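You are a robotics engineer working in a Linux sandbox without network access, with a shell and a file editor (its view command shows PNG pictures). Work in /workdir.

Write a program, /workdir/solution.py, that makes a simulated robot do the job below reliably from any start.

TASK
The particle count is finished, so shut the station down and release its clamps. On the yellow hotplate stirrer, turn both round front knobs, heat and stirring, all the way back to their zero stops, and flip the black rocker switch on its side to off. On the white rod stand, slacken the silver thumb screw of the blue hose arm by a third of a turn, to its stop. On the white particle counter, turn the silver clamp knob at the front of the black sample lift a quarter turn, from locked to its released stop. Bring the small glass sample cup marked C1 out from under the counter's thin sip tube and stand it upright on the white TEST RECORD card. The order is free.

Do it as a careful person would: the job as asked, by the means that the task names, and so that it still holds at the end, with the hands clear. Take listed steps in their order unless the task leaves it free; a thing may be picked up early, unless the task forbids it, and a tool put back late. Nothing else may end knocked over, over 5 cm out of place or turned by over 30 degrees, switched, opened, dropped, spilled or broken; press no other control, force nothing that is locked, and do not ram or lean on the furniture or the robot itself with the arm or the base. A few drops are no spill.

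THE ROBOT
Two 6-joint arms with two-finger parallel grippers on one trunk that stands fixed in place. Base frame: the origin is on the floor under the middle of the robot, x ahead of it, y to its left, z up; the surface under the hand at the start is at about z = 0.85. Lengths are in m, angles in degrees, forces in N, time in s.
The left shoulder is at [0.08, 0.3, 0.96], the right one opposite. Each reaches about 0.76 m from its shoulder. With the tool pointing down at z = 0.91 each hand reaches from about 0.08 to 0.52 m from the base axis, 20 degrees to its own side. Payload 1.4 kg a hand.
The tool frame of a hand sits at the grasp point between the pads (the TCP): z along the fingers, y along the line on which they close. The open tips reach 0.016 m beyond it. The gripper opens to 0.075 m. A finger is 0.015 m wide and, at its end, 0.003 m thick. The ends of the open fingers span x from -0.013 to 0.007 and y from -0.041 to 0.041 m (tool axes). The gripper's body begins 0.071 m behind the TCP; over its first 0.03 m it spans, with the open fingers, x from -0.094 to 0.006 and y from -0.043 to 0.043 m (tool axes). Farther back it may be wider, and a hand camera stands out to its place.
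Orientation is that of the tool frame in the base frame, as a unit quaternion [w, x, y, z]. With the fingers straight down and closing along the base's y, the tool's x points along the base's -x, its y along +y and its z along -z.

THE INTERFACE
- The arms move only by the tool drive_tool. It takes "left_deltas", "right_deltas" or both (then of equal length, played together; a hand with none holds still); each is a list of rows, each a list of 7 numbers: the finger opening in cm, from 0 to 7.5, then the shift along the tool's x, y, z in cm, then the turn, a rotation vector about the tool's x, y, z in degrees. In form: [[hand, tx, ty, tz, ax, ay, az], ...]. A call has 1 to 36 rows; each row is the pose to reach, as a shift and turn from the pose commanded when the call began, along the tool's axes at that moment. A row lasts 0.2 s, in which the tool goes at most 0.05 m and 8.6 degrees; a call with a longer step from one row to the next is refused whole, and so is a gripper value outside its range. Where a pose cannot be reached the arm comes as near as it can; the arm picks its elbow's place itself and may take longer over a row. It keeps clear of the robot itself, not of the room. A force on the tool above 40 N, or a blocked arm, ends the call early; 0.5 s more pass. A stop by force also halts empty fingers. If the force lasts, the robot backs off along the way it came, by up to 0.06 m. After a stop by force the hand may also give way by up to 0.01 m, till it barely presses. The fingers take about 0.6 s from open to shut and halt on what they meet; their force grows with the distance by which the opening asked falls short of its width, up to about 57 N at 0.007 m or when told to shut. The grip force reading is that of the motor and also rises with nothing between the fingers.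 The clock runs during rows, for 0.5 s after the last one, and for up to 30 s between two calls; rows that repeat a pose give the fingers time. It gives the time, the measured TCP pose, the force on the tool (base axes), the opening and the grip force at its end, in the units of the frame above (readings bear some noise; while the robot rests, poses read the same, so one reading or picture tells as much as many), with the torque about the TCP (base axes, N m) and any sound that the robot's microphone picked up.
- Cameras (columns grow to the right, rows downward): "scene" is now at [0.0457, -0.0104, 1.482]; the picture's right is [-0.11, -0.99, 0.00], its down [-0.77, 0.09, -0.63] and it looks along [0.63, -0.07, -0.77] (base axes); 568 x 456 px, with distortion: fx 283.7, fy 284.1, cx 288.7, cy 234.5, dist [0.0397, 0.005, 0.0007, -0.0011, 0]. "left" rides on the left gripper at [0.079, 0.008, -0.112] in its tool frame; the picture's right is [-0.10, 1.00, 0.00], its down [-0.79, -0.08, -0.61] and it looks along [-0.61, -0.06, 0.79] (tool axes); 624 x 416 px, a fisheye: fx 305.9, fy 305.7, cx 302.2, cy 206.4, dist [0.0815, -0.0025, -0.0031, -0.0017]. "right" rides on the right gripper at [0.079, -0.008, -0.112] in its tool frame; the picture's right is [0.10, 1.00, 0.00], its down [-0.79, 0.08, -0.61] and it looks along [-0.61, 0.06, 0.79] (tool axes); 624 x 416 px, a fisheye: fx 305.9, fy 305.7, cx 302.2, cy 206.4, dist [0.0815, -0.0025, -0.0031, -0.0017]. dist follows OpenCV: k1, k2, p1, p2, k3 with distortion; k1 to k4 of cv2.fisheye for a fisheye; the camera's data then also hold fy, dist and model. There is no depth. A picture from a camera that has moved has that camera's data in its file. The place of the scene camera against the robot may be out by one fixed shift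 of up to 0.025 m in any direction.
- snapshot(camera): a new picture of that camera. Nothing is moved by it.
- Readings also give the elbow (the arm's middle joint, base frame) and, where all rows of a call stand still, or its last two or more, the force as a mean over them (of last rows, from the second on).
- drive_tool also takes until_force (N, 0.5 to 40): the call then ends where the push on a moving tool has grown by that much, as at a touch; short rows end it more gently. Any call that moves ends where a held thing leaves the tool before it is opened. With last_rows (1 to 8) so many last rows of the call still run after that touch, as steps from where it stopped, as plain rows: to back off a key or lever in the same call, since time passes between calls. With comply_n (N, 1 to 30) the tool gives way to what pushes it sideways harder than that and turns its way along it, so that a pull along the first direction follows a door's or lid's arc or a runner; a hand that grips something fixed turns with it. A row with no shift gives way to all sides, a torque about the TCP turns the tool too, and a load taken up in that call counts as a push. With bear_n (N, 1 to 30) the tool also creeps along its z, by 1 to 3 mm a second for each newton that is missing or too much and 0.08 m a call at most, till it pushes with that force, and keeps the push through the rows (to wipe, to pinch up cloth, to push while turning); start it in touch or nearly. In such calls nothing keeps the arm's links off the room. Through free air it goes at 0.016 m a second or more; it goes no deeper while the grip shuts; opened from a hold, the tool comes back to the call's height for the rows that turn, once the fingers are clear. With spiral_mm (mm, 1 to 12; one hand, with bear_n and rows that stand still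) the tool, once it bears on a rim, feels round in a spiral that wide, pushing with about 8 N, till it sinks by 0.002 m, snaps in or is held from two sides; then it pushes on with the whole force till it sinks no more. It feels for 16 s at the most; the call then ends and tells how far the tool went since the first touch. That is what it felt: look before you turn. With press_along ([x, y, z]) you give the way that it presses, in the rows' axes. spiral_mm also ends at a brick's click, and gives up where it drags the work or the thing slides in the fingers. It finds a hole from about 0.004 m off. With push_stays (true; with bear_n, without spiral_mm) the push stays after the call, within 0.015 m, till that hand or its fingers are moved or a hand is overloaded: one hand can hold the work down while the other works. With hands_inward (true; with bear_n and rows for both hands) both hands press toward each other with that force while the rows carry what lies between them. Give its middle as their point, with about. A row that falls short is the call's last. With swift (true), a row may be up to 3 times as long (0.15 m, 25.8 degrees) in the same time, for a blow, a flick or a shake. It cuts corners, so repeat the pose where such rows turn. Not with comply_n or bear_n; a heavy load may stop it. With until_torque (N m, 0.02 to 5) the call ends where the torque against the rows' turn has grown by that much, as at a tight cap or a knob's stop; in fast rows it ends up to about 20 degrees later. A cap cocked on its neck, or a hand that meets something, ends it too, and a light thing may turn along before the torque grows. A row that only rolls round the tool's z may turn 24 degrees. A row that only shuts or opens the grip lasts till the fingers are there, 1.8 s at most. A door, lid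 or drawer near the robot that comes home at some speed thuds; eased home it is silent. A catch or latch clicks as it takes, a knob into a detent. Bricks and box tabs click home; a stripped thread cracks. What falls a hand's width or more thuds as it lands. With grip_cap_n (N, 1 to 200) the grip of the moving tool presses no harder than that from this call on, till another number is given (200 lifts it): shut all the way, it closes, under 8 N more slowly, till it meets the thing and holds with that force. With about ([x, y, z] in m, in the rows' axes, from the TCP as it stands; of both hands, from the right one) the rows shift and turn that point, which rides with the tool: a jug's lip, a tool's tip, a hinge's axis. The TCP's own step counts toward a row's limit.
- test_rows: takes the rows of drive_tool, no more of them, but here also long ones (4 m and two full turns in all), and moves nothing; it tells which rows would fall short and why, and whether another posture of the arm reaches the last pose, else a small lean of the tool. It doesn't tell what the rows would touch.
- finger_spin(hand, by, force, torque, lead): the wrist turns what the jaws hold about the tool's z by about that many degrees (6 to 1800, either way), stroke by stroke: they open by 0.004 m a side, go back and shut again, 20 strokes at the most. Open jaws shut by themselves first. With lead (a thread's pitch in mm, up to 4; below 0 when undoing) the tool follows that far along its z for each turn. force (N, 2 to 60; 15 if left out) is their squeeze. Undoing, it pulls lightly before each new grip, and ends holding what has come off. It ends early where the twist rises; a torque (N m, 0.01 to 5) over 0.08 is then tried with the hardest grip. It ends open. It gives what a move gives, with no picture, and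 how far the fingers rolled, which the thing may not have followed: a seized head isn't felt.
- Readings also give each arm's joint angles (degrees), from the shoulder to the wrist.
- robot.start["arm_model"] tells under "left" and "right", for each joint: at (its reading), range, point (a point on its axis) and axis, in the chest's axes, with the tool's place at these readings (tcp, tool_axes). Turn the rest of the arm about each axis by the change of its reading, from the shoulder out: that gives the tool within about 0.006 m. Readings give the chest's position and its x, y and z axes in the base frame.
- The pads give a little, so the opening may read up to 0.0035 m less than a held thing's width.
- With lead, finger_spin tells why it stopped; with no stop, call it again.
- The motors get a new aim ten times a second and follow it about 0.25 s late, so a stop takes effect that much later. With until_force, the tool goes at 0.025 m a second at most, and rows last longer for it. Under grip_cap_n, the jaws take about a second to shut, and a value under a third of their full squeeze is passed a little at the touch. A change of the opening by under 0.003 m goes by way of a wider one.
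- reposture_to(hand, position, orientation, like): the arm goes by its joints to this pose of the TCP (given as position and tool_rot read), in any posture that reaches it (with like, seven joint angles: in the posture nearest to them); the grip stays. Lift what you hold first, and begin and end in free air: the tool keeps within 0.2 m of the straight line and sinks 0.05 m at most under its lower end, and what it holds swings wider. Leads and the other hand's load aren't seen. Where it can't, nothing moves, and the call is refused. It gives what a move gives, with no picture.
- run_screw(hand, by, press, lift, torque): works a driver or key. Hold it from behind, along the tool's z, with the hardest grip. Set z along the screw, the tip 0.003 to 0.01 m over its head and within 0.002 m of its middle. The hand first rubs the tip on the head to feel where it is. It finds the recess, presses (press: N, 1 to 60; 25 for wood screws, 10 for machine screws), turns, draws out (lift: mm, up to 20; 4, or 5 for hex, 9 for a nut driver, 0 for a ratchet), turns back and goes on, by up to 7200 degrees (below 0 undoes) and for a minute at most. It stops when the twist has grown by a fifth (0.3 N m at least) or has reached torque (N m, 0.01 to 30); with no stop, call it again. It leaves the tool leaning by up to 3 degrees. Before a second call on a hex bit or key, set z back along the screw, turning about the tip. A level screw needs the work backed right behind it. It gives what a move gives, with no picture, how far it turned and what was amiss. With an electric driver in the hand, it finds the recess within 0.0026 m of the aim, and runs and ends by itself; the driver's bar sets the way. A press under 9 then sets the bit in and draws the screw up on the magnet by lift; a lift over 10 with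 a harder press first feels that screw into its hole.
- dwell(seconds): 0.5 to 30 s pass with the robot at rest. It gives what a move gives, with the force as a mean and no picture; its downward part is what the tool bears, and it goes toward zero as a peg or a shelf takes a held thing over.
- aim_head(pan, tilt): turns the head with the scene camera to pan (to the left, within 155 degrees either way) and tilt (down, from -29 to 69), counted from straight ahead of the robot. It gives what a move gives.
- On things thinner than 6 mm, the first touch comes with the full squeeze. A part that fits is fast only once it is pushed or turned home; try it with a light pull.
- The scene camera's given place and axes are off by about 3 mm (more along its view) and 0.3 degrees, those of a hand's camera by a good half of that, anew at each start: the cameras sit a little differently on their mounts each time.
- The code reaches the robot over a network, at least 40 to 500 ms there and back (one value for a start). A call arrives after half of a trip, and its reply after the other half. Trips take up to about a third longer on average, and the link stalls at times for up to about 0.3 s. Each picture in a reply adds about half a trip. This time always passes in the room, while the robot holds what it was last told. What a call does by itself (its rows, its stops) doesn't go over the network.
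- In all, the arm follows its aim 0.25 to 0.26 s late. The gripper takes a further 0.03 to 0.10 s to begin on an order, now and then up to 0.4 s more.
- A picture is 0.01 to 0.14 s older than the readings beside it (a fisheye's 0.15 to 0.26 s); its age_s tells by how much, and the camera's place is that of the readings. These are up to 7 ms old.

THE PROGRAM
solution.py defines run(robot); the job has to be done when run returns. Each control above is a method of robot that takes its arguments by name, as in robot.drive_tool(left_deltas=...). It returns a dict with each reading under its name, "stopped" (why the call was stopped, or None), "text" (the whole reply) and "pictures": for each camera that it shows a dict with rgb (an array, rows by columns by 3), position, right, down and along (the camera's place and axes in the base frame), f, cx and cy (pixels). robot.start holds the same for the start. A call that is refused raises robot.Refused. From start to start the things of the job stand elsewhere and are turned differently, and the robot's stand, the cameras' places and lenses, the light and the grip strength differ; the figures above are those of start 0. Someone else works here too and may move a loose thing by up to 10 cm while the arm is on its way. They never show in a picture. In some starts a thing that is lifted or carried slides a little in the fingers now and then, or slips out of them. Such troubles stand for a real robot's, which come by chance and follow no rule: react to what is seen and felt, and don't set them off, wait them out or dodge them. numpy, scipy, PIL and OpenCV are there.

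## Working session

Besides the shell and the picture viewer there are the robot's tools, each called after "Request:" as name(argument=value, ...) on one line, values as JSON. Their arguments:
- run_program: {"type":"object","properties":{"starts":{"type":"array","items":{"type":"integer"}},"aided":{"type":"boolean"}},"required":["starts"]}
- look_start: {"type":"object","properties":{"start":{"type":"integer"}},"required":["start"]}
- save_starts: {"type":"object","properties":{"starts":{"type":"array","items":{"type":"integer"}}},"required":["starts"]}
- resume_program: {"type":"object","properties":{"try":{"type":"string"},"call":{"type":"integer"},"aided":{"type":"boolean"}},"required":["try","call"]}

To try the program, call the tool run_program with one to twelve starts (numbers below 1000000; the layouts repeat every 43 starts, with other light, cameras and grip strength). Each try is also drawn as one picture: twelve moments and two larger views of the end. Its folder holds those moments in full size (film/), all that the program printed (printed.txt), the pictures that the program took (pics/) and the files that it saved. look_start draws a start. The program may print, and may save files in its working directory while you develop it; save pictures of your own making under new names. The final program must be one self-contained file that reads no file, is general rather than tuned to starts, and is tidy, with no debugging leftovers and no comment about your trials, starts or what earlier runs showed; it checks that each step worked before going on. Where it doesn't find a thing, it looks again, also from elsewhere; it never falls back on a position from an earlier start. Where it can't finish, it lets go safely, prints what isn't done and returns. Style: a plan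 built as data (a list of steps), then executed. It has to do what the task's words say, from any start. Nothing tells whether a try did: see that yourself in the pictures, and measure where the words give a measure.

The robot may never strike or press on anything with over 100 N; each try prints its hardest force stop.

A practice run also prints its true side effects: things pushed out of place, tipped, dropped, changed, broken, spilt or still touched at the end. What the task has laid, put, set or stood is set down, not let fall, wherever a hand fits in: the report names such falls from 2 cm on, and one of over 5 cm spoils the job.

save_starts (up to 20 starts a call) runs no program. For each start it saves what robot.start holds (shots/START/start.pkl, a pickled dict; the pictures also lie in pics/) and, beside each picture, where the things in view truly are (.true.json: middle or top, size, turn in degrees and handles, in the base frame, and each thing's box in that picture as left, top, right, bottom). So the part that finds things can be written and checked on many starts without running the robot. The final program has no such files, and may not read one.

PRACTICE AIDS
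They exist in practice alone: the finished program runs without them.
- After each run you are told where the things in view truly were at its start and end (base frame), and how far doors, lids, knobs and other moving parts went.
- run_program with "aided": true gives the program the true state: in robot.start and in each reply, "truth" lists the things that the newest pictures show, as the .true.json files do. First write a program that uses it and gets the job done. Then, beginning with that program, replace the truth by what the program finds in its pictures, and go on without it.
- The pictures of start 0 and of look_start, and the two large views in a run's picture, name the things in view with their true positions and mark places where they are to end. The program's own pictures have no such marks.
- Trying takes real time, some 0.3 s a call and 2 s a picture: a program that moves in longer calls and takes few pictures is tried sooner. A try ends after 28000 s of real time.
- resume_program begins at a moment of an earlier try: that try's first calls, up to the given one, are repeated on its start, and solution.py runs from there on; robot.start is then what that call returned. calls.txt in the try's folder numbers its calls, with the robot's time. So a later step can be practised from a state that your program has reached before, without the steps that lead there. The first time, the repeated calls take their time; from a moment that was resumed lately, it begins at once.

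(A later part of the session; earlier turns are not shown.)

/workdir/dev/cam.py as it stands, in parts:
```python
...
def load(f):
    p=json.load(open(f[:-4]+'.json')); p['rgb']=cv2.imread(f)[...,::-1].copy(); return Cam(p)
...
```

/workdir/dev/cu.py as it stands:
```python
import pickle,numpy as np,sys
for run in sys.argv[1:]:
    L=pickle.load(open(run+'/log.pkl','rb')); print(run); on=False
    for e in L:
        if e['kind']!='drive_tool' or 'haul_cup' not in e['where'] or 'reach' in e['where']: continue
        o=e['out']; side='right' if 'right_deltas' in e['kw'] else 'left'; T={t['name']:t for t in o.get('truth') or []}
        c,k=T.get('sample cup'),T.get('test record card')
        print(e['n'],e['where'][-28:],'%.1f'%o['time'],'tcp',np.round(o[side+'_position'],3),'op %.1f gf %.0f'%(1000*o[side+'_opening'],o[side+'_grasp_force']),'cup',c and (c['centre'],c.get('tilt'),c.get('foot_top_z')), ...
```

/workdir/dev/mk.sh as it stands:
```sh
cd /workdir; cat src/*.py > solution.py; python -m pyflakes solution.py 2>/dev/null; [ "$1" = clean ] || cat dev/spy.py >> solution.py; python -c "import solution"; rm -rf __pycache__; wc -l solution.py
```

Request:
run_program(starts=[393,379,380,383,385,386], aided=true)

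```text
start 393: the program ran to its end; ended at 90 s after 55 calls; force stops 0; side effects: none; picture: runs/035_start393/film.png
truly, at the start (base frame, m): heat knob middle [0.648, 0.241, 0.901], turned to 120.0 degrees (shut 0.0, open 270.0); stirring knob middle [0.651, 0.157, 0.901], turned to 135.0 degrees (shut 0.0, open 270.0); arm thumb screw middle [0.755, 0.042, 1.152], turned to 0.0 degrees (shut 0.0, open 120.0); lift clamp knob middle [0.643, -0.344, 0.902], turned to 0.0 degrees (shut 0.0, open 90.0); sample cup middle [0.667, -0.23, 0.892], turned 68.0 degrees; test record card middle [0.532, -0.154, 0.851], turned -62.0 degrees; sample lift middle [0.684, -0.302, 0.884], slid to -0.0 (shut 0.0, open 0.035); control key middle [0.613, -0.492, 0.873], slid to -0.0 (shut 0.0, open 0.003); function key middle [0.616, -0.513, 0.873], slid to -0.0 (shut 0.0, open 0.003); shift key middle [0.633, -0.499, 0.874], slid to -0.0 (shut 0.0, open 0.003); caps lock key middle [0.651, -0.491, 0.876], slid to -0.0 (shut 0.0, open 0.003); system key middle [0.618, -0.532, 0.873], slid to -0.0 (shut 0.0, open 0.003); tab key middle [0.67, -0.487, 0.878], slid to -0.0 (shut 0.0, open 0.003); letter z key middle [0.637, -0.529, 0.874], slid to -0.0 (shut 0.0, open 0.003); alt key middle [0.621, -0.55, 0.873], slid to -0.0 (shut 0.0, open 0.003); letter a key middle [0.654, -0.517, 0.876], slid to -0.0 (shut 0.0, open 0.003)
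truly, at the end (base frame, m): heat knob middle [0.648, 0.241, 0.901], turned to 120.0 degrees (shut 0.0, open 270.0); stirring knob middle [0.651, 0.157, 0.901], turned to 135.0 degrees (shut 0.0, open 270.0); arm thumb screw middle [0.755, 0.042, 1.152], turned to 0.0 degrees (shut 0.0, open 120.0); lift clamp knob middle [0.643, -0.344, 0.902], turned to -0.0 degrees (shut 0.0, open 90.0); sample cup middle [0.551, -0.177, 0.87], turned 67.0 degrees; test record card middle [0.532, -0.154, 0.851], turned -62.0 degrees; control key middle [0.613, -0.492, 0.873], slid to -0.0 (shut 0.0, open 0.003); function key middle [0.616, -0.513, 0.873], slid to -0.0 (shut 0.0, open 0.003); system key middle [0.618, -0.532, 0.873], slid to -0.0 (shut 0.0, open 0.003); shift key middle [0.633, -0.499, 0.874], slid to -0.0 (shut 0.0, open 0.003); alt key middle [0.621, -0.55, 0.873], slid to -0.0 (shut 0.0, open 0.003)
truly, parts that move: heat knob turns from 0 (shut) to 270 (open) degrees: 120 at the start, 120 to 120 on the way, 120 at the end; stirring knob turns from 0 (shut) to 270 (open) degrees: 135 at the start, 135 to 135 on the way, 135 at the end; arm thumb screw turns from 0 (shut) to 120 (open) degrees: 0 at the start, 0 to 0 on the way, 0 at the end; lift clamp knob turns from 0 (shut) to 90 (open) degrees: 0 at the start, 0 to 0 on the way, -0 at the end; sample lift slides from 0 (shut) to 35 (open) mm: -0 at the start, -0 to -0 on the way, -0 at the end; control key slides from 0 (shut) to 3 (open) mm: -0 at the start, -0 to -0 on the way, -0 at the end; function key slides from 0 (shut) to 3 (open) mm: -0 at the start, -0 to -0 on the way, -0 at the end; shift key slides from 0 (shut) to 3 (open) mm: -0 at the start, -0 to -0 on the way, -0 at the end

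start 379: the program ran to its end; ended at 194 s after 95 calls; force stops 0; side effects: none; picture: runs/035_start379/film.png
truly, at the start (base frame, m): heat knob middle [0.598, 0.291, 0.901], turned to 120.0 degrees (shut 0.0, open 270.0); stirring knob middle [0.601, 0.207, 0.901], turned to 135.0 degrees (shut 0.0, open 270.0); arm thumb screw middle [0.705, 0.092, 1.152], turned to 0.0 degrees (shut 0.0, open 120.0); lift clamp knob middle [0.593, -0.294, 0.902], turned to 0.0 degrees (shut 0.0, open 90.0); sample cup middle [0.635, -0.179, 0.892], turned 91.0 degrees; test record card middle [0.455, -0.112, 0.851], turned -27.0 degrees; sample lift middle [0.634, -0.252, 0.884], slid to -0.0 (shut 0.0, open 0.035); system key middle [0.568, -0.482, 0.873], slid to -0.0 (shut 0.0, open 0.003); letter z key middle [0.587, -0.479, 0.874], slid to -0.0 (shut 0.0, open 0.003); tab key middle [0.62, -0.437, 0.878], slid to -0.0 (shut 0.0, open 0.003); alt key middle [0.571, -0.5, 0.873], slid to -0.0 (shut 0.0, open 0.003); grave key middle [0.638, -0.43, 0.88], slid to -0.0 (shut 0.0, open 0.003); letter x key middle [0.589, -0.498, 0.874], slid to -0.0 (shut 0.0, open 0.003); letter s key middle [0.607, -0.486, 0.876], slid to -0.0 (shut 0.0, open 0.003); letter w key middle [0.625, -0.479, 0.878], slid to -0.0 (shut 0.0, open 0.003); letter c key middle [0.592, -0.517, 0.874], slid to -0.0 (shut 0.0, open 0.003)
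truly, at the end (base frame, m): heat knob middle [0.598, 0.291, 0.901], turned to 120.0 degrees (shut 0.0, open 270.0); stirring knob middle [0.601, 0.207, 0.901], turned to 135.0 degrees (shut 0.0, open 270.0); arm thumb screw middle [0.705, 0.092, 1.152], turned to 0.0 degrees (shut 0.0, open 120.0); lift clamp knob middle [0.593, -0.294, 0.902], turned to -0.0 degrees (shut 0.0, open 90.0); sample cup middle [0.453, -0.114, 0.87], turned 90.0 degrees; test record card middle [0.456, -0.111, 0.851], turned -27.0 degrees; control key middle [0.563, -0.442, 0.873], slid to -0.0 (shut 0.0, open 0.003); function key middle [0.566, -0.463, 0.873], slid to -0.0 (shut 0.0, open 0.003); system key middle [0.568, -0.482, 0.873], slid to -0.0 (shut 0.0, open 0.003); shift key middle [0.583, -0.449, 0.874], slid to -0.0 (shut 0.0, open 0.003); alt key middle [0.571, -0.5, 0.873], slid to -0.0 (shut 0.0, open 0.003); letter z key middle [0.587, -0.479, 0.874], slid to -0.0 (shut 0.0, open 0.003); caps lock key middle [0.601, -0.441, 0.876], slid to -0.0 (shut 0.0, open 0.003); letter x key middle [0.589, -0.498, 0.874], slid to -0.0 (shut 0.0, open 0.003); letter a key middle [0.604, -0.467, 0.876], slid to -0.0 (shut 0.0, open 0.003); letter c key middle [0.592, -0.517, 0.874], slid to -0.0 (shut 0.0, open 0.003)
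truly, parts that move: heat knob turns from 0 (shut) to 270 (open) degrees: 120 at the start, 120 to 120 on the way, 120 at the end; stirring knob turns from 0 (shut) to 270 (open) degrees: 135 at the start, 135 to 135 on the way, 135 at the end; arm thumb screw turns from 0 (shut) to 120 (open) degrees: 0 at the start, 0 to 0 on the way, 0 at the end; lift clamp knob turns from 0 (shut) to 90 (open) degrees: 0 at the start, 0 to 0 on the way, -0 at the end; sample lift slides from 0 (shut) to 35 (open) mm: -0 at the start, -0 to -0 on the way, -0 at the end; system key slides from 0 (shut) to 3 (open) mm: -0 at the start, -0 to -0 on the way, -0 at the end; letter z key slides from 0 (shut) to 3 (open) mm: -0 at the start, -0 to -0 on the way, -0 at the end; tab key slides from 0 (shut) to 3 (open) mm: -0 at the start, -0 to -0 on the way, -0 at the end

start 380: the program ran to its end; ended at 138 s after 84 calls; force stops 0; side effects: none; picture: runs/035_start380/film.png
truly, at the start (base frame, m): heat knob middle [0.648, 0.241, 0.901], turned to 120.0 degrees (shut 0.0, open 270.0); stirring knob middle [0.651, 0.157, 0.901], turned to 135.0 degrees (shut 0.0, open 270.0); arm thumb screw middle [0.755, 0.042, 1.152], turned to 0.0 degrees (shut 0.0, open 120.0); lift clamp knob middle [0.643, -0.344, 0.902], turned to 0.0 degrees (shut 0.0, open 90.0); sample cup middle [0.663, -0.251, 0.892], turned 16.0 degrees; test record card middle [0.547, -0.112, 0.851], turned 160.0 degrees; sample lift middle [0.684, -0.302, 0.884], slid to -0.0 (shut 0.0, open 0.035); control key middle [0.613, -0.492, 0.873], slid to -0.0 (shut 0.0, open 0.003); function key middle [0.616, -0.513, 0.873], slid to -0.0 (shut 0.0, open 0.003); shift key middle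 [0.633, -0.499, 0.874], slid to -0.0 (shut 0.0, open 0.003); caps lock key middle [0.651, -0.491, 0.876], slid to -0.0 (shut 0.0, open 0.003); system key middle [0.618, -0.532, 0.873], slid to -0.0 (shut 0.0, open 0.003); tab key middle [0.67, -0.487, 0.878], slid to -0.0 (shut 0.0, open 0.003); letter z key middle [0.637, -0.529, 0.874], slid to -0.0 (shut 0.0, open 0.003); alt key middle [0.621, -0.55, 0.873], slid to -0.0 (shut 0.0, open 0.003); letter a key middle [0.654, -0.517, 0.876], slid to -0.0 (shut 0.0, open 0.003)
truly, at the end (base frame, m): heat knob middle [0.648, 0.241, 0.901], turned to 120.0 degrees (shut 0.0, open 270.0); stirring knob middle [0.651, 0.157, 0.901], turned to 135.0 degrees (shut 0.0, open 270.0); arm thumb screw middle [0.755, 0.042, 1.152], turned to 0.0 degrees (shut 0.0, open 120.0); lift clamp knob middle [0.643, -0.344, 0.902], turned to -0.0 degrees (shut 0.0, open 90.0); sample cup middle [0.545, -0.097, 0.87], turned 17.0 degrees; test record card middle [0.552, -0.094, 0.851], turned 165.0 degrees; control key middle [0.613, -0.492, 0.873], slid to -0.0 (shut 0.0, open 0.003); function key middle [0.616, -0.513, 0.873], slid to -0.0 (shut 0.0, open 0.003); system key middle [0.618, -0.532, 0.873], slid to -0.0 (shut 0.0, open 0.003); shift key middle [0.633, -0.499, 0.874], slid to -0.0 (shut 0.0, open 0.003); alt key middle [0.621, -0.55, 0.873], slid to -0.0 (shut 0.0, open 0.003)
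truly, parts that move: heat knob turns from 0 (shut) to 270 (open) degrees: 120 at the start, 120 to 120 on the way, 120 at the end; stirring knob turns from 0 (shut) to 270 (open) degrees: 135 at the start, 135 to 135 on the way, 135 at the end; arm thumb screw turns from 0 (shut) to 120 (open) degrees: 0 at the start, 0 to 0 on the way, 0 at the end; lift clamp knob turns from 0 (shut) to 90 (open) degrees: 0 at the start, 0 to 0 on the way, -0 at the end; sample lift slides from 0 (shut) to 35 (open) mm: -0 at the start, -0 to -0 on the way, -0 at the end; control key slides from 0 (shut) to 3 (open) mm: -0 at the start, -0 to -0 on the way, -0 at the end; function key slides from 0 (shut) to 3 (open) mm: -0 at the start, -0 to -0 on the way, -0 at the end; shift key slides from 0 (shut) to 3 (open) mm: -0 at the start, -0 to -0 on the way, -0 at the end

start 383: the program ran to its end; ended at 139 s after 91 calls; force stops 0; side effects: none; picture: runs/035_start383/film.png
truly, at the start (base frame, m): heat knob middle [0.598, 0.191, 0.901], turned to 120.0 degrees (shut 0.0, open 270.0); stirring knob middle [0.601, 0.107, 0.901], turned to 135.0 degrees (shut 0.0, open 270.0); arm thumb screw middle [0.705, -0.008, 1.152], turned to 0.0 degrees (shut 0.0, open 120.0); sample cup middle [0.632, -0.287, 0.892], turned -124.0 degrees; test record card middle [0.482, -0.092, 0.851], turned 130.0 degrees; sample lift middle [0.634, -0.352, 0.884], slid to -0.0 (shut 0.0, open 0.035); control key middle [0.563, -0.542, 0.873], slid to -0.0 (shut 0.0, open 0.003); shift key middle [0.583, -0.549, 0.874], slid to -0.0 (shut 0.0, open 0.003); function key middle [0.566, -0.563, 0.873], slid to -0.0 (shut 0.0, open 0.003); caps lock key middle [0.601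, -0.541, 0.876], slid to -0.0 (shut 0.0, open 0.003); tab key middle [0.62, -0.537, 0.878], slid to -0.0 (shut 0.0, open 0.003); system key middle [0.568, -0.582, 0.873], slid to -0.0 (shut 0.0, open 0.003); grave key middle [0.638, -0.53, 0.88], slid to -0.0 (shut 0.0, open 0.003); letter z key middle [0.587, -0.579, 0.874], slid to -0.0 (shut 0.0, open 0.003); letter a key middle [0.604, -0.567, 0.876], slid to -0.0 (shut 0.0, open 0.003); escape key middle [0.655, -0.527, 0.882], slid to -0.0 (shut 0.0, open 0.003)
truly, at the end (base frame, m): heat knob middle [0.598, 0.191, 0.901], turned to 120.0 degrees (shut 0.0, open 270.0); stirring knob middle [0.601, 0.107, 0.901], turned to 135.0 degrees (shut 0.0, open 270.0); arm thumb screw middle [0.705, -0.008, 1.152], turned to 0.0 degrees (shut 0.0, open 120.0); lift clamp knob middle [0.593, -0.394, 0.902], turned to -0.0 degrees (shut 0.0, open 90.0); sample cup middle [0.473, -0.081, 0.87], turned -128.0 degrees; test record card middle [0.479, -0.079, 0.851], turned 126.0 degrees; control key middle [0.563, -0.542, 0.873], slid to -0.0 (shut 0.0, open 0.003); function key middle [0.566, -0.563, 0.873], slid to -0.0 (shut 0.0, open 0.003); shift key middle [0.583, -0.549, 0.874], slid to -0.0 (shut 0.0, open 0.003); system key middle [0.568, -0.582, 0.873], slid to -0.0 (shut 0.0, open 0.003); caps lock key middle [0.601, -0.541, 0.876], slid to -0.0 (shut 0.0, open 0.003); sample lift middle [0.634, -0.352, 0.884], slid to -0.0 (shut 0.0, open 0.035); alt key middle [0.571, -0.6, 0.873], slid to -0.0 (shut 0.0, open 0.003); letter z key middle [0.587, -0.579, 0.874], slid to -0.0 (shut 0.0, open 0.003); letter a key middle [0.604, -0.567, 0.876], slid to -0.0 (shut 0.0, open 0.003); tab key middle [0.62, -0.537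, 0.878], slid to -0.0 (shut 0.0, open 0.003)
truly, parts that move: heat knob turns from 0 (shut) to 270 (open) degrees: 120 at the start, 120 to 120 on the way, 120 at the end; stirring knob turns from 0 (shut) to 270 (open) degrees: 135 at the start, 135 to 135 on the way, 135 at the end; arm thumb screw turns from 0 (shut) to 120 (open) degrees: 0 at the start, 0 to 0 on the way, 0 at the end; sample lift slides from 0 (shut) to 35 (open) mm: -0 at the start, -0 to -0 on the way, -0 at the end; control key slides from 0 (shut) to 3 (open) mm: -0 at the start, -0 to -0 on the way, -0 at the end; shift key slides from 0 (shut) to 3 (open) mm: -0 at the start, -0 to -0 on the way, -0 at the end; function key slides from 0 (shut) to 3 (open) mm: -0 at the start, -0 to -0 on the way, -0 at the end; caps lock key slides from 0 (shut) to 3 (open) mm: -0 at the start, -0 to -0 on the way, -0 at the end

start 385: the program ran to its end; ended at 83 s after 46 calls; force stops 0; side effects: none; picture: runs/035_start385/film.png
truly, at the start (base frame, m): heat knob middle [0.598, 0.191, 0.901], turned to 120.0 degrees (shut 0.0, open 270.0); stirring knob middle [0.601, 0.107, 0.901], turned to 135.0 degrees (shut 0.0, open 270.0); arm thumb screw middle [0.705, -0.008, 1.152], turned to 0.0 degrees (shut 0.0, open 120.0); lift clamp knob middle [0.593, -0.394, 0.902], turned to 0.0 degrees (shut 0.0, open 90.0); sample cup middle [0.619, -0.282, 0.892], turned 95.0 degrees; test record card middle [0.53, -0.148, 0.851], turned 26.0 degrees; sample lift middle [0.634, -0.352, 0.884], slid to -0.0 (shut 0.0, open 0.035); control key middle [0.563, -0.542, 0.873], slid to -0.0 (shut 0.0, open 0.003); shift key middle [0.583, -0.549, 0.874], slid to -0.0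 (shut 0.0, open 0.003); function key middle [0.566, -0.563, 0.873], slid to -0.0 (shut 0.0, open 0.003); caps lock key middle [0.601, -0.541, 0.876], slid to -0.0 (shut 0.0, open 0.003); tab key middle [0.62, -0.537, 0.878], slid to -0.0 (shut 0.0, open 0.003); system key middle [0.568, -0.582, 0.873], slid to -0.0 (shut 0.0, open 0.003); grave key middle [0.638, -0.53, 0.88], slid to -0.0 (shut 0.0, open 0.003); letter z key middle [0.587, -0.579, 0.874], slid to -0.0 (shut 0.0, open 0.003); letter a key middle [0.604, -0.567, 0.876], slid to -0.0 (shut 0.0, open 0.003)
truly, at the end (base frame, m): heat knob middle [0.598, 0.191, 0.901], turned to 120.0 degrees (shut 0.0, open 270.0); stirring knob middle [0.601, 0.107, 0.901], turned to 135.0 degrees (shut 0.0, open 270.0); arm thumb screw middle [0.705, -0.008, 1.152], turned to 0.0 degrees (shut 0.0, open 120.0); lift clamp knob middle [0.593, -0.394, 0.902], turned to -0.0 degrees (shut 0.0, open 90.0); sample cup middle [0.526, -0.15, 0.87], turned 94.0 degrees; test record card middle [0.53, -0.148, 0.851], turned 26.0 degrees; control key middle [0.563, -0.542, 0.873], slid to -0.0 (shut 0.0, open 0.003); function key middle [0.566, -0.563, 0.873], slid to -0.0 (shut 0.0, open 0.003); shift key middle [0.583, -0.549, 0.874], slid to -0.0 (shut 0.0, open 0.003); system key middle [0.568, -0.582, 0.873], slid to -0.0 (shut 0.0, open 0.003); caps lock key middle [0.601, -0.541, 0.876], slid to -0.0 (shut 0.0, open 0.003); alt key middle [0.571, -0.6, 0.873], slid to -0.0 (shut 0.0, open 0.003); sample lift middle [0.634, -0.352, 0.884], slid to -0.0 (shut 0.0, open 0.035); letter z key middle [0.587, -0.579, 0.874], slid to -0.0 (shut 0.0, open 0.003); letter a key middle [0.604, -0.567, 0.876], slid to -0.0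 (shut 0.0, open 0.003); tab key middle [0.62, -0.537, 0.878], slid to -0.0 (shut 0.0, open 0.003)
truly, parts that move: heat knob turns from 0 (shut) to 270 (open) degrees: 120 at the start, 120 to 120 on the way, 120 at the end; stirring knob turns from 0 (shut) to 270 (open) degrees: 135 at the start, 135 to 135 on the way, 135 at the end; arm thumb screw turns from 0 (shut) to 120 (open) degrees: 0 at the start, 0 to 0 on the way, 0 at the end; lift clamp knob turns from 0 (shut) to 90 (open) degrees: 0 at the start, 0 to 0 on the way, -0 at the end; sample lift slides from 0 (shut) to 35 (open) mm: -0 at the start, -0 to -0 on the way, -0 at the end; control key slides from 0 (shut) to 3 (open) mm: -0 at the start, -0 to -0 on the way, -0 at the end; shift key slides from 0 (shut) to 3 (open) mm: -0 at the start, -0 to -0 on the way, -0 at the end; function key slides from 0 (shut) to 3 (open) mm: -0 at the start, -0 to -0 on the way, -0 at the end

start 386: the program ran to its end; ended at 160 s after 89 calls; force stops 0; side effects: none; picture: runs/035_start386/film.png
truly, at the start (base frame, m): heat knob middle [0.598, 0.191, 0.901], turned to 120.0 degrees (shut 0.0, open 270.0); stirring knob middle [0.601, 0.107, 0.901], turned to 135.0 degrees (shut 0.0, open 270.0); arm thumb screw middle [0.705, -0.008, 1.152], turned to 0.0 degrees (shut 0.0, open 120.0); lift clamp knob middle [0.593, -0.394, 0.902], turned to 0.0 degrees (shut 0.0, open 90.0); sample cup middle [0.619, -0.293, 0.892], turned -164.0 degrees; test record card middle [0.444, 0.009, 0.851], turned -84.0 degrees; sample lift middle [0.634, -0.352, 0.884], slid to -0.0 (shut 0.0, open 0.035); control key middle [0.563, -0.542, 0.873], slid to -0.0 (shut 0.0, open 0.003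); shift key middle [0.583, -0.549, 0.874], slid to -0.0 (shut 0.0, open 0.003); function key middle [0.566, -0.563, 0.873], slid to -0.0 (shut 0.0, open 0.003); caps lock key middle [0.601, -0.541, 0.876], slid to -0.0 (shut 0.0, open 0.003); tab key middle [0.62, -0.537, 0.878], slid to -0.0 (shut 0.0, open 0.003); system key middle [0.568, -0.582, 0.873], slid to -0.0 (shut 0.0, open 0.003); grave key middle [0.638, -0.53, 0.88], slid to -0.0 (shut 0.0, open 0.003); letter z key middle [0.587, -0.579, 0.874], slid to -0.0 (shut 0.0, open 0.003); letter a key middle [0.604, -0.567, 0.876], slid to -0.0 (shut 0.0, open 0.003)
truly, at the end (base frame, m): heat knob middle [0.598, 0.191, 0.901], turned to 120.0 degrees (shut 0.0, open 270.0); stirring knob middle [0.601, 0.107, 0.901], turned to 135.0 degrees (shut 0.0, open 270.0); arm thumb screw middle [0.705, -0.008, 1.152], turned to 0.0 degrees (shut 0.0, open 120.0); lift clamp knob middle [0.593, -0.394, 0.902], turned to -0.0 degrees (shut 0.0, open 90.0); sample cup middle [0.444, 0.011, 0.87], turned -164.0 degrees; test record card middle [0.446, 0.011, 0.851], turned -84.0 degrees; control key middle [0.563, -0.542, 0.873], slid to -0.0 (shut 0.0, open 0.003); function key middle [0.566, -0.563, 0.873], slid to -0.0 (shut 0.0, open 0.003); shift key middle [0.583, -0.549, 0.874], slid to -0.0 (shut 0.0, open 0.003); system key middle [0.568, -0.582, 0.873], slid to -0.0 (shut 0.0, open 0.003); sample lift middle [0.634, -0.352, 0.884], slid to -0.0 (shut 0.0, open 0.035); caps lock key middle [0.601, -0.541, 0.876], slid to -0.0 (shut 0.0, open 0.003); alt key middle [0.571, -0.6, 0.873], slid to -0.0 (shut 0.0, open 0.003); letter z key middle [0.587, -0.579, 0.874], slid to -0.0 (shut 0.0, open 0.003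); tab key middle [0.62, -0.537, 0.878], slid to -0.0 (shut 0.0, open 0.003); letter a key middle [0.604, -0.567, 0.876], slid to -0.0 (shut 0.0, open 0.003)
truly, parts that move: heat knob turns from 0 (shut) to 270 (open) degrees: 120 at the start, 120 to 120 on the way, 120 at the end; stirring knob turns from 0 (shut) to 270 (open) degrees: 135 at the start, 135 to 135 on the way, 135 at the end; arm thumb screw turns from 0 (shut) to 120 (open) degrees: 0 at the start, 0 to 0 on the way, 0 at the end; lift clamp knob turns from 0 (shut) to 90 (open) degrees: 0 at the start, 0 to 0 on the way, -0 at the end; sample lift slides from 0 (shut) to 35 (open) mm: -0 at the start, -0 to -0 on the way, -0 at the end; control key slides from 0 (shut) to 3 (open) mm: -0 at the start, -0 to -0 on the way, -0 at the end; shift key slides from 0 (shut) to 3 (open) mm: -0 at the start, -0 to -0 on the way, -0 at the end; function key slides from 0 (shut) to 3 (open) mm: -0 at the start, -0 to -0 on the way, -0 at the end
```

```bash
cd /workdir && for s in 380 383; do grep -h "RES FAULT" runs/035_start$s/printed.txt | cut -c1-250; done; python dev/cu.py runs/035_start380 runs/035_start383 | cut -c1-200 | awk '{k=$(NF-2) $(NF-1) $NF; if (k!=p || /squeeze/) print; p=k}'; python dev/sm.py runs/035_*
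```

```text
RES FAULT slip
RES FAULT dropped {'name': 'sample cup', 'centre': [0.563, -0.169, 0.868], 'size': [0.057, 0.056, 0.036], 'yaw': 18.0, 'tilt': 0, 'foot_top_z': [0.85, 0.886]}
RES FAULT slip
RES FAULT dropped {'name': 'sample cup', 'centre': [0.503, -0.164, 0.869], 'size': [0.057, 0.056, 0.036], 'yaw': -128.0, 'tilt': 2, 'foot_top_z': [0.85, 0.889]}
== runs/035_start379 switch []awk: cmd. line:1: (FILENAME=- FNR=1) fatal: attempt to access field -1
Traceback (most recent call last):
  File "/workdir/dev/sm.py", line 18, in <module>
    out.append('%s:%s %s;'%(p[0],{'pointer_angle':'ptr','turn_dial':'','press_switch':'press','tap':'tap','displays_lit':'lit','cup_is_on_card':'on','star_angle':'star','plan_haul':'haul'}[p[2]],a.replace('True','T').replace('False','F').replace(' knob','')))
                                 ~~~~~~~~~~~~~~~~~~~~~~~~~~~~~~~~~~~~~~~~~~~~~~~~~~~~~~~~~~~~~~~~~~~~~~~~~~~~~~~~~~~~~~~~~~~~~~~~~~~~~~~~~~~~~~~~~~~~~~~~~~~~~~~~~~~~~~~~~~~~~~~~~~~~~~~~~~~^^^^^^
KeyError: 'slip'
```

```bash
cd /workdir && python - <<'E'
import pickle,numpy as np
for run in ('runs/035_start380','runs/035_start383'):
    L=pickle.load(open(run+'/log.pkl','rb')); print(run); last=None
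    for e in L:
        o=e.get('out')
        if not isinstance(o,dict) or e['kind']!='drive_tool': continue
        T={t['name']:t for t in o.get('truth') or []}; c,k=T.get('sample cup'),T.get('test record card')
        side='right' if 'right_deltas' in e['kw'] else 'left'
        if k and (last is None or np.abs(np.array(k['centre'])-last).max()>0.0015 or e['where'].endswith('squeeze')):
            print(e['n'],e['where'][-40:],'tcp',np.round(o[side+'_position'],3),'op %.1f'%(1000*o[side+'_opening']),'cup',c and (c['centre'],c.get('tilt'),c.get('foot_top_z')),'card',k['centre'],k['yaw']); last=np.array(k['centre'])
E
grep -v "^RES\|^ *$" runs/035_start380/printed.txt | head -5 | cut -c1-200
```

```text
runs/035_start380
1 survey>glide tcp [0.397 0.301 0.964] op 74.9 cup ([0.663, -0.251, 0.892], 0, [0.874, 0.91]) card [0.547, -0.112, 0.851] 160.0
21 move_cup>haul_cup>squeeze tcp [ 0.664 -0.255  0.894] op 56.1 cup ([0.663, -0.254, 0.892], 0, [0.874, 0.91]) card [0.547, -0.112, 0.851] 160.0
26 move_cup>haul_cup>carry_cup tcp [ 0.563 -0.171  0.909] op 74.8 cup ([0.563, -0.169, 0.868], 0, [0.85, 0.886]) card [0.55, -0.094, 0.851] 165.0
28 move_cup>haul_cup>carry_cup>squeeze tcp [ 0.518 -0.171  0.949] op 0.0 cup ([0.563, -0.169, 0.868], 0, [0.85, 0.886]) card [0.55, -0.094, 0.851] 165.0
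46 move_cup>haul_cup>squeeze tcp [ 0.566 -0.171  0.871] op 55.5 cup ([0.564, -0.17, 0.868], 0, [0.85, 0.886]) card [0.55, -0.094, 0.851] 165.0
66 _cup>haul_cup>lower_until_it_rests>glide tcp [ 0.547 -0.097  0.874] op 55.5 cup ([0.545, -0.097, 0.87], 0, [0.852, 0.888]) card [0.552, -0.094, 0.851] 165.0
runs/035_start383
1 survey>glide tcp [0.393 0.302 0.964] op 75.1 cup ([0.632, -0.287, 0.892], 0, [0.874, 0.91]) card [0.482, -0.092, 0.851] 130.0
26 move_cup>haul_cup>squeeze tcp [ 0.632 -0.289  0.896] op 56.2 cup ([0.632, -0.287, 0.892], 0, [0.874, 0.91]) card [0.482, -0.092, 0.851] 130.0
32 move_cup>haul_cup>carry_cup tcp [ 0.504 -0.166  0.91 ] op 74.9 cup ([0.503, -0.164, 0.869], 2, [0.85, 0.889]) card [0.478, -0.085, 0.853] 127.0
34 move_cup>haul_cup>carry_cup>squeeze tcp [ 0.464 -0.142  0.95 ] op 0.0 cup ([0.503, -0.164, 0.869], 2, [0.85, 0.889]) card [0.478, -0.085, 0.853] 127.0
54 move_cup>haul_cup>squeeze tcp [ 0.507 -0.164  0.872] op 55.8 cup ([0.504, -0.163, 0.869], 2, [0.85, 0.889]) card [0.477, -0.08, 0.852] 126.0
73 _cup>haul_cup>lower_until_it_rests>glide tcp [ 0.477 -0.082  0.874] op 55.8 cup ([0.474, -0.082, 0.871], 2, [0.852, 0.891]) card [0.479, -0.079, 0.851] 126.0
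  1    1.6 l survey>glide                             lag [-1.   0.1 -1.4] rot [ 0.   0.5 -0.1] el 79 op 74.9 F [0.4, 0.4, -2.4] z 0.9636
  2    3.3 r survey>glide                             lag [-0.9  0.4 -2. ] rot [-0.   0.5 -0.1] el 79 op 75.2 F [0.3, 0.6, -1.9] z 0.9630
  3    6.4 l survey>overviews>park>travel             lag [-1.1  0.5  1.3] rot [-0.3 -0.8 -0. ] el 128 op 74.9 F [1.9, -1.6, 1.9] z 1.0518
  4    9.5 r survey>overviews>park>travel             lag [-0.7 -1.1 -0.4] rot [ 0.  -0.5  0.7] el 129 op 75.2 F [1.7, 1.9, 3.8] z 1.0501
  6   FIT scene hotplate ok 0.53 113 m2 1.8 step [ 5.7  6.   5.6  0.  -0.1  4.8] n 17 0.9s
```

```bash
cd /workdir && sh dev/mk.sh clean && python dev/lint.py; wc solution.py; grep -n -i "start \|trial\|run 0\|layout\|debug\|truth\|open(\|pickle\|print(" solution.py; cat src/b_arm.py
```

```text
1849 solution.py
unused def run
['    print(f"Not done: {step.title} ({reason})")', '            print("Not begun: " + "; ".join(later.title for later in PLAN[index + 1:]))']
 1849  9900 83140 solution.py
784:        """Start afresh with a thing, from a guess at its pose."""
954:    return start + np.linspace(0, 1, count + 1)[:, None] * (end - start)
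1596:        start = hand.pose
1840:    print(f"Not done: {step.title} ({reason})")
1848:            print("Not begun: " + "; ".join(later.title for later in PLAN[index + 1:]))
# ---------------------------------------------------------------- arm model

UPPER_ARM, FOREARM, WRIST_LINK, FOREARM_BEND = 0.264, 0.2522, 0.074, 13.76
WRIST_TO_TCP = np.array([0.044, 0.0, 0.1657])
ARM_BASE = {"left": np.array([0.06, 0.3, 0.96]), "right": np.array([0.06, -0.3, 0.96])}
SHOULDER_OFFSET = 0.02
JOINT_LOW = np.array([-120.0, -60.0, 20.0, -85.0, -84.0, -115.0])
JOINT_HIGH = np.array([120.0, 110.0, 168.0, 85.0, 84.0, 115.0])
FULL_OPENING = 0.075
TIP_Z = 0.015
AMPLE_GAP = 0.07
# Sections of a finger in the tool frame: z, least x, greatest x, thickness.
FINGER = [(0.014, -0.007, 0.007, 0.0036), (0.007, -0.012, 0.007, 0.0045),
          (0.0, -0.017, 0.007, 0.0056), (-0.008, -0.023, 0.008, 0.007),
          (-0.017, -0.029, 0.009, 0.009), (-0.028, -0.038, 0.01, 0.0125),
          (-0.042, -0.052, 0.012, 0.017), (-0.057, -0.09, 0.016, 0.021)]


class Arm:
    """The geometry of one arm.

    `errors` tells how the real arm differs from what its motors report: shift and
    tilt of its base, an offset for each joint, and shift and tilt of the hand.
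    """

    def __init__(self, side, errors=np.zeros(18)):
        self.base = shift(ARM_BASE[side] + errors[:3]) @ turn(errors[3:6])
        self.offsets = np.array(errors[6:12])
        self.tip = shift(WRIST_TO_TCP + errors[12:15]) @ turn(errors[15:])

    def frames(self, q):
        """Frames of the upper arm's end, the forearm, the wrist and the tool for joint angles q."""
        q = np.asarray(q, float) + self.offsets
        shoulder = self.base @ turn(Z, q[..., 0]) @ shift(SHOULDER_OFFSET, 0, 0)
        elbow = shoulder @ turn(Y, q[..., 1]) @ shift(0, 0, UPPER_ARM)
        forearm = elbow @ turn(Y, q[..., 2] - FOREARM_BEND)
        wrist = forearm @ shift(0, 0, FOREARM) @ turn(Y, q[..., 3] + FOREARM_BEND) @ shift(0, 0, WRIST_LINK)
        return elbow, forearm, wrist, wrist @ turn(X, q[..., 4]) @ turn(Z, q[..., 5]) @ self.tip

    def tool(self, q):
        return self.frames(q)[-1]

    def joints(self, T):
        """Elbow-up joint angles for tool poses; a pose out of reach gets a straight elbow."""
        T = inverse(self.base) @ np.asarray(T) @ inverse(self.tip)
        wrist = T[..., :3, 3]
        yaw = np.degrees(np.arctan2(wrist[..., 1], wrist[..., 0]))
        local = turn(Z, -yaw) @ T
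        sway = np.degrees(np.arcsin(np.clip(-local[..., 1, 2], -1, 1)))
        pitch = wrap(np.degrees(np.arctan2(local[..., 0, 2], local[..., 2, 2])) - 120) + 120
        roll = np.degrees(np.arctan2(local[..., 1, 0], local[..., 1, 1]))
        out = (np.hypot(wrist[..., 0], wrist[..., 1]) - SHOULDER_OFFSET
               - WRIST_LINK * np.sin(np.radians(pitch)))
        up = wrist[..., 2] - WRIST_LINK * np.cos(np.radians(pitch))
        cosine = (out ** 2 + up ** 2 - UPPER_ARM ** 2 - FOREARM ** 2) / (2 * UPPER_ARM * FOREARM)
        bend = np.arccos(np.clip(cosine, -1, 1))
        shoulder = np.degrees(np.arctan2(out, up) - np.arctan2(
            FOREARM * np.sin(bend), UPPER_ARM + FOREARM * np.cos(bend)))
        elbow = np.degrees(bend) + FOREARM_BEND
        return np.stack([yaw, shoulder, elbow, pitch - shoulder - elbow, sway, roll], -1) - self.offsets

    def balls(self, q, opening):
        """Centres (postures, balls, 3) and radii of the balls that cover the whole arm."""
        elbow, forearm, wrist, tool = self.frames(np.reshape(q, (-1, 6)))
        hand = hand_balls(opening)
        centres = [carry(tool, hand[:, :3]), carry(wrist, [(-0.055, 0, 0), (-0.04, 0, -0.055)]),
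                   carry(forearm, [(-0.05 * np.sin(np.pi * min(t * 1.6, 1 - t / 2)), 0, t * FOREARM)
                                   for t in np.linspace(0, 1, 6)]),
                   carry(elbow, [(0, 0, -t * UPPER_ARM) for t in (0.25, 0.5, 0.75)])]
        return np.concatenate(centres, 1), np.r_[hand[:, 3], 0.047, 0.05, np.full(9, 0.055)]

    def clearance(self, q, opening, solids):
        """For each posture, the gap between the arm and the nearest solid, up to AMPLE_GAP."""
        centres, radii = self.balls(q, opening)
        middles = (centres.max(0) + centres.min(0)) / 2
        spreads = np.linalg.norm(centres - middles, axis=-1).max(0) + radii
        gaps = np.full(len(centres), AMPLE_GAP)
        for solid in solids:
            near = solid.distance(middles) - spreads < AMPLE_GAP
            if near.any():
                gaps = np.minimum(gaps, (solid.distance(centres[:, near]) - radii[near]).min(-1))
        return gaps


def joint_room(q):
    """Degrees to the nearest joint limit; below zero where the pose is out of range."""
    return np.minimum(q - JOINT_LOW, JOINT_HIGH - q).min(-1)


def hand_balls(opening):
    """Balls (x, y, z, radius) that fill the hand, in the tool frame."""
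    balls = [(x, sign * (opening / 2 + thickness / 2), z, thickness / 2)
             for z, back, front, thickness in FINGER for sign in (-1, 1)
             for x in np.linspace(back + thickness / 2, front - thickness / 2, 3)]
    balls += [(x, y, -0.08, 0.015) for x in (-0.081, -0.044, -0.007) for y in (-0.03, 0, 0.03)]
    balls += [(-0.044, 0, z, 0.036) for z in (-0.11, -0.14, -0.17)]
    balls += [(-0.082, 0, -0.11, 0.018), (0.01, 0, -0.12, 0.012), (0.045, 0, -0.12, 0.012),
              (0.087, 0, -0.122, 0.021)]
    return np.array(balls)


@dataclass
class Solid:
    """A box about the origin of its frame, widened in x and y by a radius."""
    name: str
    frame: np.ndarray
    half: np.ndarray
    radius: float = 0.0

    def placed(self, T):
        return Solid(self.name, T @ self.frame, self.half, self.radius)

    def distance(self, points):
        d = np.abs((points - self.frame[:3, 3]) @ self.frame[:3, :3]) - self.half
        flat = (np.hypot(np.maximum(d[..., 0], 0), np.maximum(d[..., 1], 0))
                + np.minimum(np.maximum(d[..., 0], d[..., 1]), 0) - self.radius)
        return (np.hypot(np.maximum(flat, 0), np.maximum(d[..., 2], 0))
                + np.minimum(np.maximum(flat, d[..., 2]), 0))


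def box(name, xs, ys, zs, radius=0.0, frame=np.eye(4)):
    low, high = np.array([xs, ys, zs], float).T
    return Solid(name, frame @ shift((low + high) / 2), (high - low) / 2, radius)


def post(name, x, y, zs, radius, frame=np.eye(4)):
    return box(name, (x, x), (y, y), zs, radius, frame)
```

```bash
cd /workdir && cat src/d3_belief.py src/d4_read.py
```

```text
# ---------------------------------------------------------------- what is believed about robot and things

# Standard deviations (m, degrees). The last six of an arm or of the head are play, which
# changes from picture to picture.
ARM_SPREAD = np.r_[0.008, 0.005, 0.004, [0.4] * 3, 0.5, 0.8, 0.8, 3, 2, 3, [0.0013] * 3, [0.45] * 3]
HEAD_SPREAD = np.r_[[0.012] * 3, [0.4] * 3, [0.002] * 3, [0.15] * 3]
LEAST_SUPPORT = 22


def standing(across, yaw, height=0.001):
    """Standard deviations of the pose of a thing that stands upright."""
    return np.array([across, across, height, 0.15, 0.15, yaw])


class Belief:
    """A Kalman filter over the errors of the arms and of the head, and the poses of the things."""

    def __init__(self):
        self.spreads = {"left": ARM_SPREAD, "right": ARM_SPREAD, "scene": HEAD_SPREAD,
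                        **{name: standing(0.012, 3) for name in MODELS}}
        ends = np.cumsum([len(spread) for spread in self.spreads.values()])
        self.part = {name: np.arange(end - len(spread), end)
                     for (name, spread), end in zip(self.spreads.items(), ends)}
        self.mean = np.zeros(ends[-1])
        self.covariance = np.diag(np.concatenate(list(self.spreads.values())) ** 2)
        self.origin = {}
        self.posture = {}
        self.star_turned = 0.0

    def arm(self, side):
        return Arm(side, self.mean[self.part[side]])

    def pose(self, name, mean=None):
        mean = self.mean if mean is None else mean
        return moved(self.origin[name], MODELS[name].pivot, mean[self.part[name]])

    def camera(self, picture, mean):
        errors = mean[self.part[picture.camera]]
        if picture.camera in SIDES:
            return Arm(picture.camera, errors).tool(picture.joints) @ picture.mount
        return moved(picture.reported, 0 * X, errors[:6] + errors[6:])

    def blur(self, indices, spread, keep=1.0):
        self.mean[indices] *= keep
        self.covariance[indices] *= keep
        self.covariance[:, indices] *= keep
        self.covariance[indices, indices] += np.square(spread)

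    def put(self, name, pose, spread):
        """Start afresh with a thing, from a guess at its pose."""
        self.origin[name] = pose
        self.blur(self.part[name], spread, keep=0.0)

    def lower(self, name, distance, spread):
        """A thing has sunk by about this much."""
        self.origin[name] = shift(0, 0, -distance) @ self.origin[name]
        self.blur(self.part[name][2:3], spread)

    def take_in(self, picture):
        """Allow for the play that has changed since this camera's last picture."""
        keep = 0.0
        if picture.camera in SIDES:
            before = self.posture.get(picture.camera, picture.joints)
            keep = 0.75 * np.exp(-np.linalg.norm(picture.joints - before) / 25)
            self.posture[picture.camera] = picture.joints
        self.blur(self.part[picture.camera][-6:],
                  self.spreads[picture.camera][-6:] * np.sqrt(1 - keep ** 2), keep)
        picture.frame = self.camera(picture, self.mean)

    def apparent_step(self, picture, name, mean):
        """How far from its expected pose a thing would seem to be if `mean` were true, and
        how that changes with the state."""
        pivot, expected = MODELS[name].pivot, self.pose(name)

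        def step(state):
            T = picture.frame @ inverse(self.camera(picture, state)) @ self.pose(name, state)
            return np.r_[carry(T, pivot) - carry(expected, pivot), rotvec(T @ inverse(expected))]

        here, slopes = step(mean), np.zeros((6, len(mean)))
        for k in np.r_[self.part[picture.camera], self.part[name]]:
            slopes[:, k] = (step(mean + 1e-5 * np.eye(len(mean))[k]) - here) / 1e-5
        return here, slopes

    def fit(self, picture, name, guesses=None):
        """Fit a thing within what is unknown about it; None where it is not made out."""
        model = MODELS[name]
        edges, share = (model.near, model.near_share) if picture.fisheye else (model.far, model.far_share)
        if name == "counter":
            edges = np.r_[edges, star_edges(self.star_turned)]
        slopes = self.apparent_step(picture, name, self.mean)[1]
        fit = fit_edges(picture, edges, model.pivot, self.pose(name) if guesses is None else guesses,
                        slopes @ self.covariance @ slopes.T)
        return fit if fit.share > share and fit.support > LEAST_SUPPORT else None

    def update(self, picture, name, fit):
        mean = self.mean
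        for _ in range(3):
            step, slopes = self.apparent_step(picture, name, mean)
            expected = slopes @ self.covariance @ slopes.T
            gain = self.covariance @ slopes.T @ inverse(expected)
            mean = self.mean + gain @ (fit.step - step + slopes @ (mean - self.mean))
        self.covariance -= gain @ (expected - fit.covariance) @ gain.T
        self.covariance = (self.covariance + self.covariance.T) / 2
        self.mean = mean
        picture.frame = self.camera(picture, mean)

    def observe(self, picture, name, doubt=0.0):
        """Learn from a thing in a picture, if it is made out there. `doubt` widens the search."""
        before = self.covariance.copy()
        for part in (picture.camera, name):
            self.blur(self.part[part], doubt * self.spreads[part])
        fit = self.fit(picture, name)
        if fit:
            self.update(picture, name, fit)
        else:
            self.covariance = before
        return fit

    def search(self, picture, name, guesses, spread):
        """As observe(), for a thing that may be anywhere near any of the guesses."""
        before = self.mean.copy(), self.covariance.copy(), dict(self.origin)
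        self.put(name, guesses[len(guesses) // 2], spread)
        fit = self.fit(picture, name, guesses)
        if fit:
            self.put(name, moved(fit.guess, MODELS[name].pivot, fit.step * [1, 1, 0, 0, 0, 1]), 2 * spread)
            fit = self.observe(picture, name)
        if not fit:
            self.mean, self.covariance, self.origin = before
        return fit


# ---------------------------------------------------------------- reading pictures

# For each device: the hues of a striking part, where that part is, and its area in view.
LANDMARKS = {"hotplate": ((38, 68), (0.035, 0, 0.045), 0.022),
             "stand": ((12, 38), (0.025, 0.145, 0.324), 0.0003),
             "counter": ((42, 75), (-0.016, -0.004, 0.294), 0.0006)}


def landmark_guesses(picture, name):
    """For each patch in a head picture that may be a device's landmark: poses for the device."""
    (low, high), point, area = LANDMARKS[name]
    hue, saturation, value = cv2.split(cv2.cvtColor(picture.rgb / 255, cv2.COLOR_RGB2HSV))
    mask = picture.free * ((low < hue) & (hue < high) & (saturation > 0.45) & (value > 0.35))
    _, _, stats, centres = cv2.connectedComponentsWithStats(mask)
    places = picture.at_height(centres[1:], BENCH_Z + point[2])
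    depths = carry(inverse(picture.frame), places)[:, 2]
    misfits = np.abs(np.log(stats[1:, cv2.CC_STAT_AREA] * (depths / picture.focal[0]) ** 2 / area))
    misfits[(depths < 0) | (np.hypot(*places.T[:2]) > 1.2)] = np.inf
    return [shift(places[k]) @ turn(Z, np.degrees(np.arctan2(places[k, 1], places[k, 0]))
                                    + np.arange(-72, 73, 9)) @ shift(-np.array(point))
            for k in np.argsort(misfits)[:3] if misfits[k] < 2]


def brightness(picture, frame, points):
    """Brightness of the picture at points given in `frame`; None unless they are in plain view."""
    pixels = picture.project(carry(frame, points))
    if picture.shows(pixels).mean() > 0.97:
        return picture.sample(picture.rgb[..., :2].mean(-1), pixels)


def pointer_angle(picture, hotplate, dial):
    """How far a hotplate knob is from zero, by the direction of the dark line on its top."""
    points = np.transpose(grid(*[np.linspace(-0.012, 0.012, 61)] * 2))
    points = points[np.hypot(*points.T) < 0.012]
    top = hotplate @ dial.frame @ shift(0, 0, -0.0067) @ turn(Y, 180)
    light = brightness(picture, top, np.c_[points, np.zeros(len(points))])
    if light is None:
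        raise Trouble(f"the {dial.name} is hidden")
    dark = 1 - light / np.median(light)
    weights = np.maximum(dark - 0.55 * dark.max(), 0)
    middle = np.average(points, axis=0, weights=weights + 1e-12)
    variances, axes = np.linalg.eigh(np.cov(points.T, aweights=weights + 1e-12))
    way = axes[:, 1] * np.sign(axes[:, 1] @ middle)
    if dark.max() < 0.15 or variances[0] > 0.3 * variances[1] or way @ unit(middle) < 0.95:
        raise Trouble(f"the pointer of the {dial.name} cannot be made out")
    way += unit(middle)
    return 135 - np.degrees(np.arctan2(way[1], way[0]))


def displays_lit(picture, hotplate):
    """Whether the hotplate's displays show figures."""
    (low, high), (inner, outer) = DISPLAY
    x, y = grid(np.linspace(low + 0.004, high - 0.004, 12), np.linspace(inner + 0.004, outer - 0.004, 48))
    lights = [brightness(picture, hotplate @ PANEL, np.c_[x, sign * y, 0 * x]) for sign in (1, -1)]
    contrasts = [1 - np.percentile(light, 4) / np.percentile(light, 70)
                 for light in lights if light is not None]
    if not contrasts:
        raise Trouble("the displays are hidden")
    return max(contrasts) > 0.25


def star_angle(picture, counter, expected):
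    """The turn of the clamp knob; of those that look alike, the nearest to the expected one."""
    angles = expected + np.arange(-36, 36, 2)
    supports = np.array([agreement(picture, star_edges(angle), counter)[0] for angle in angles])
    phase = np.angle(np.sum(supports ** 3 * np.exp(1j * np.radians(5 * (angles - expected)))))
    return expected + np.degrees(phase) / 5
```

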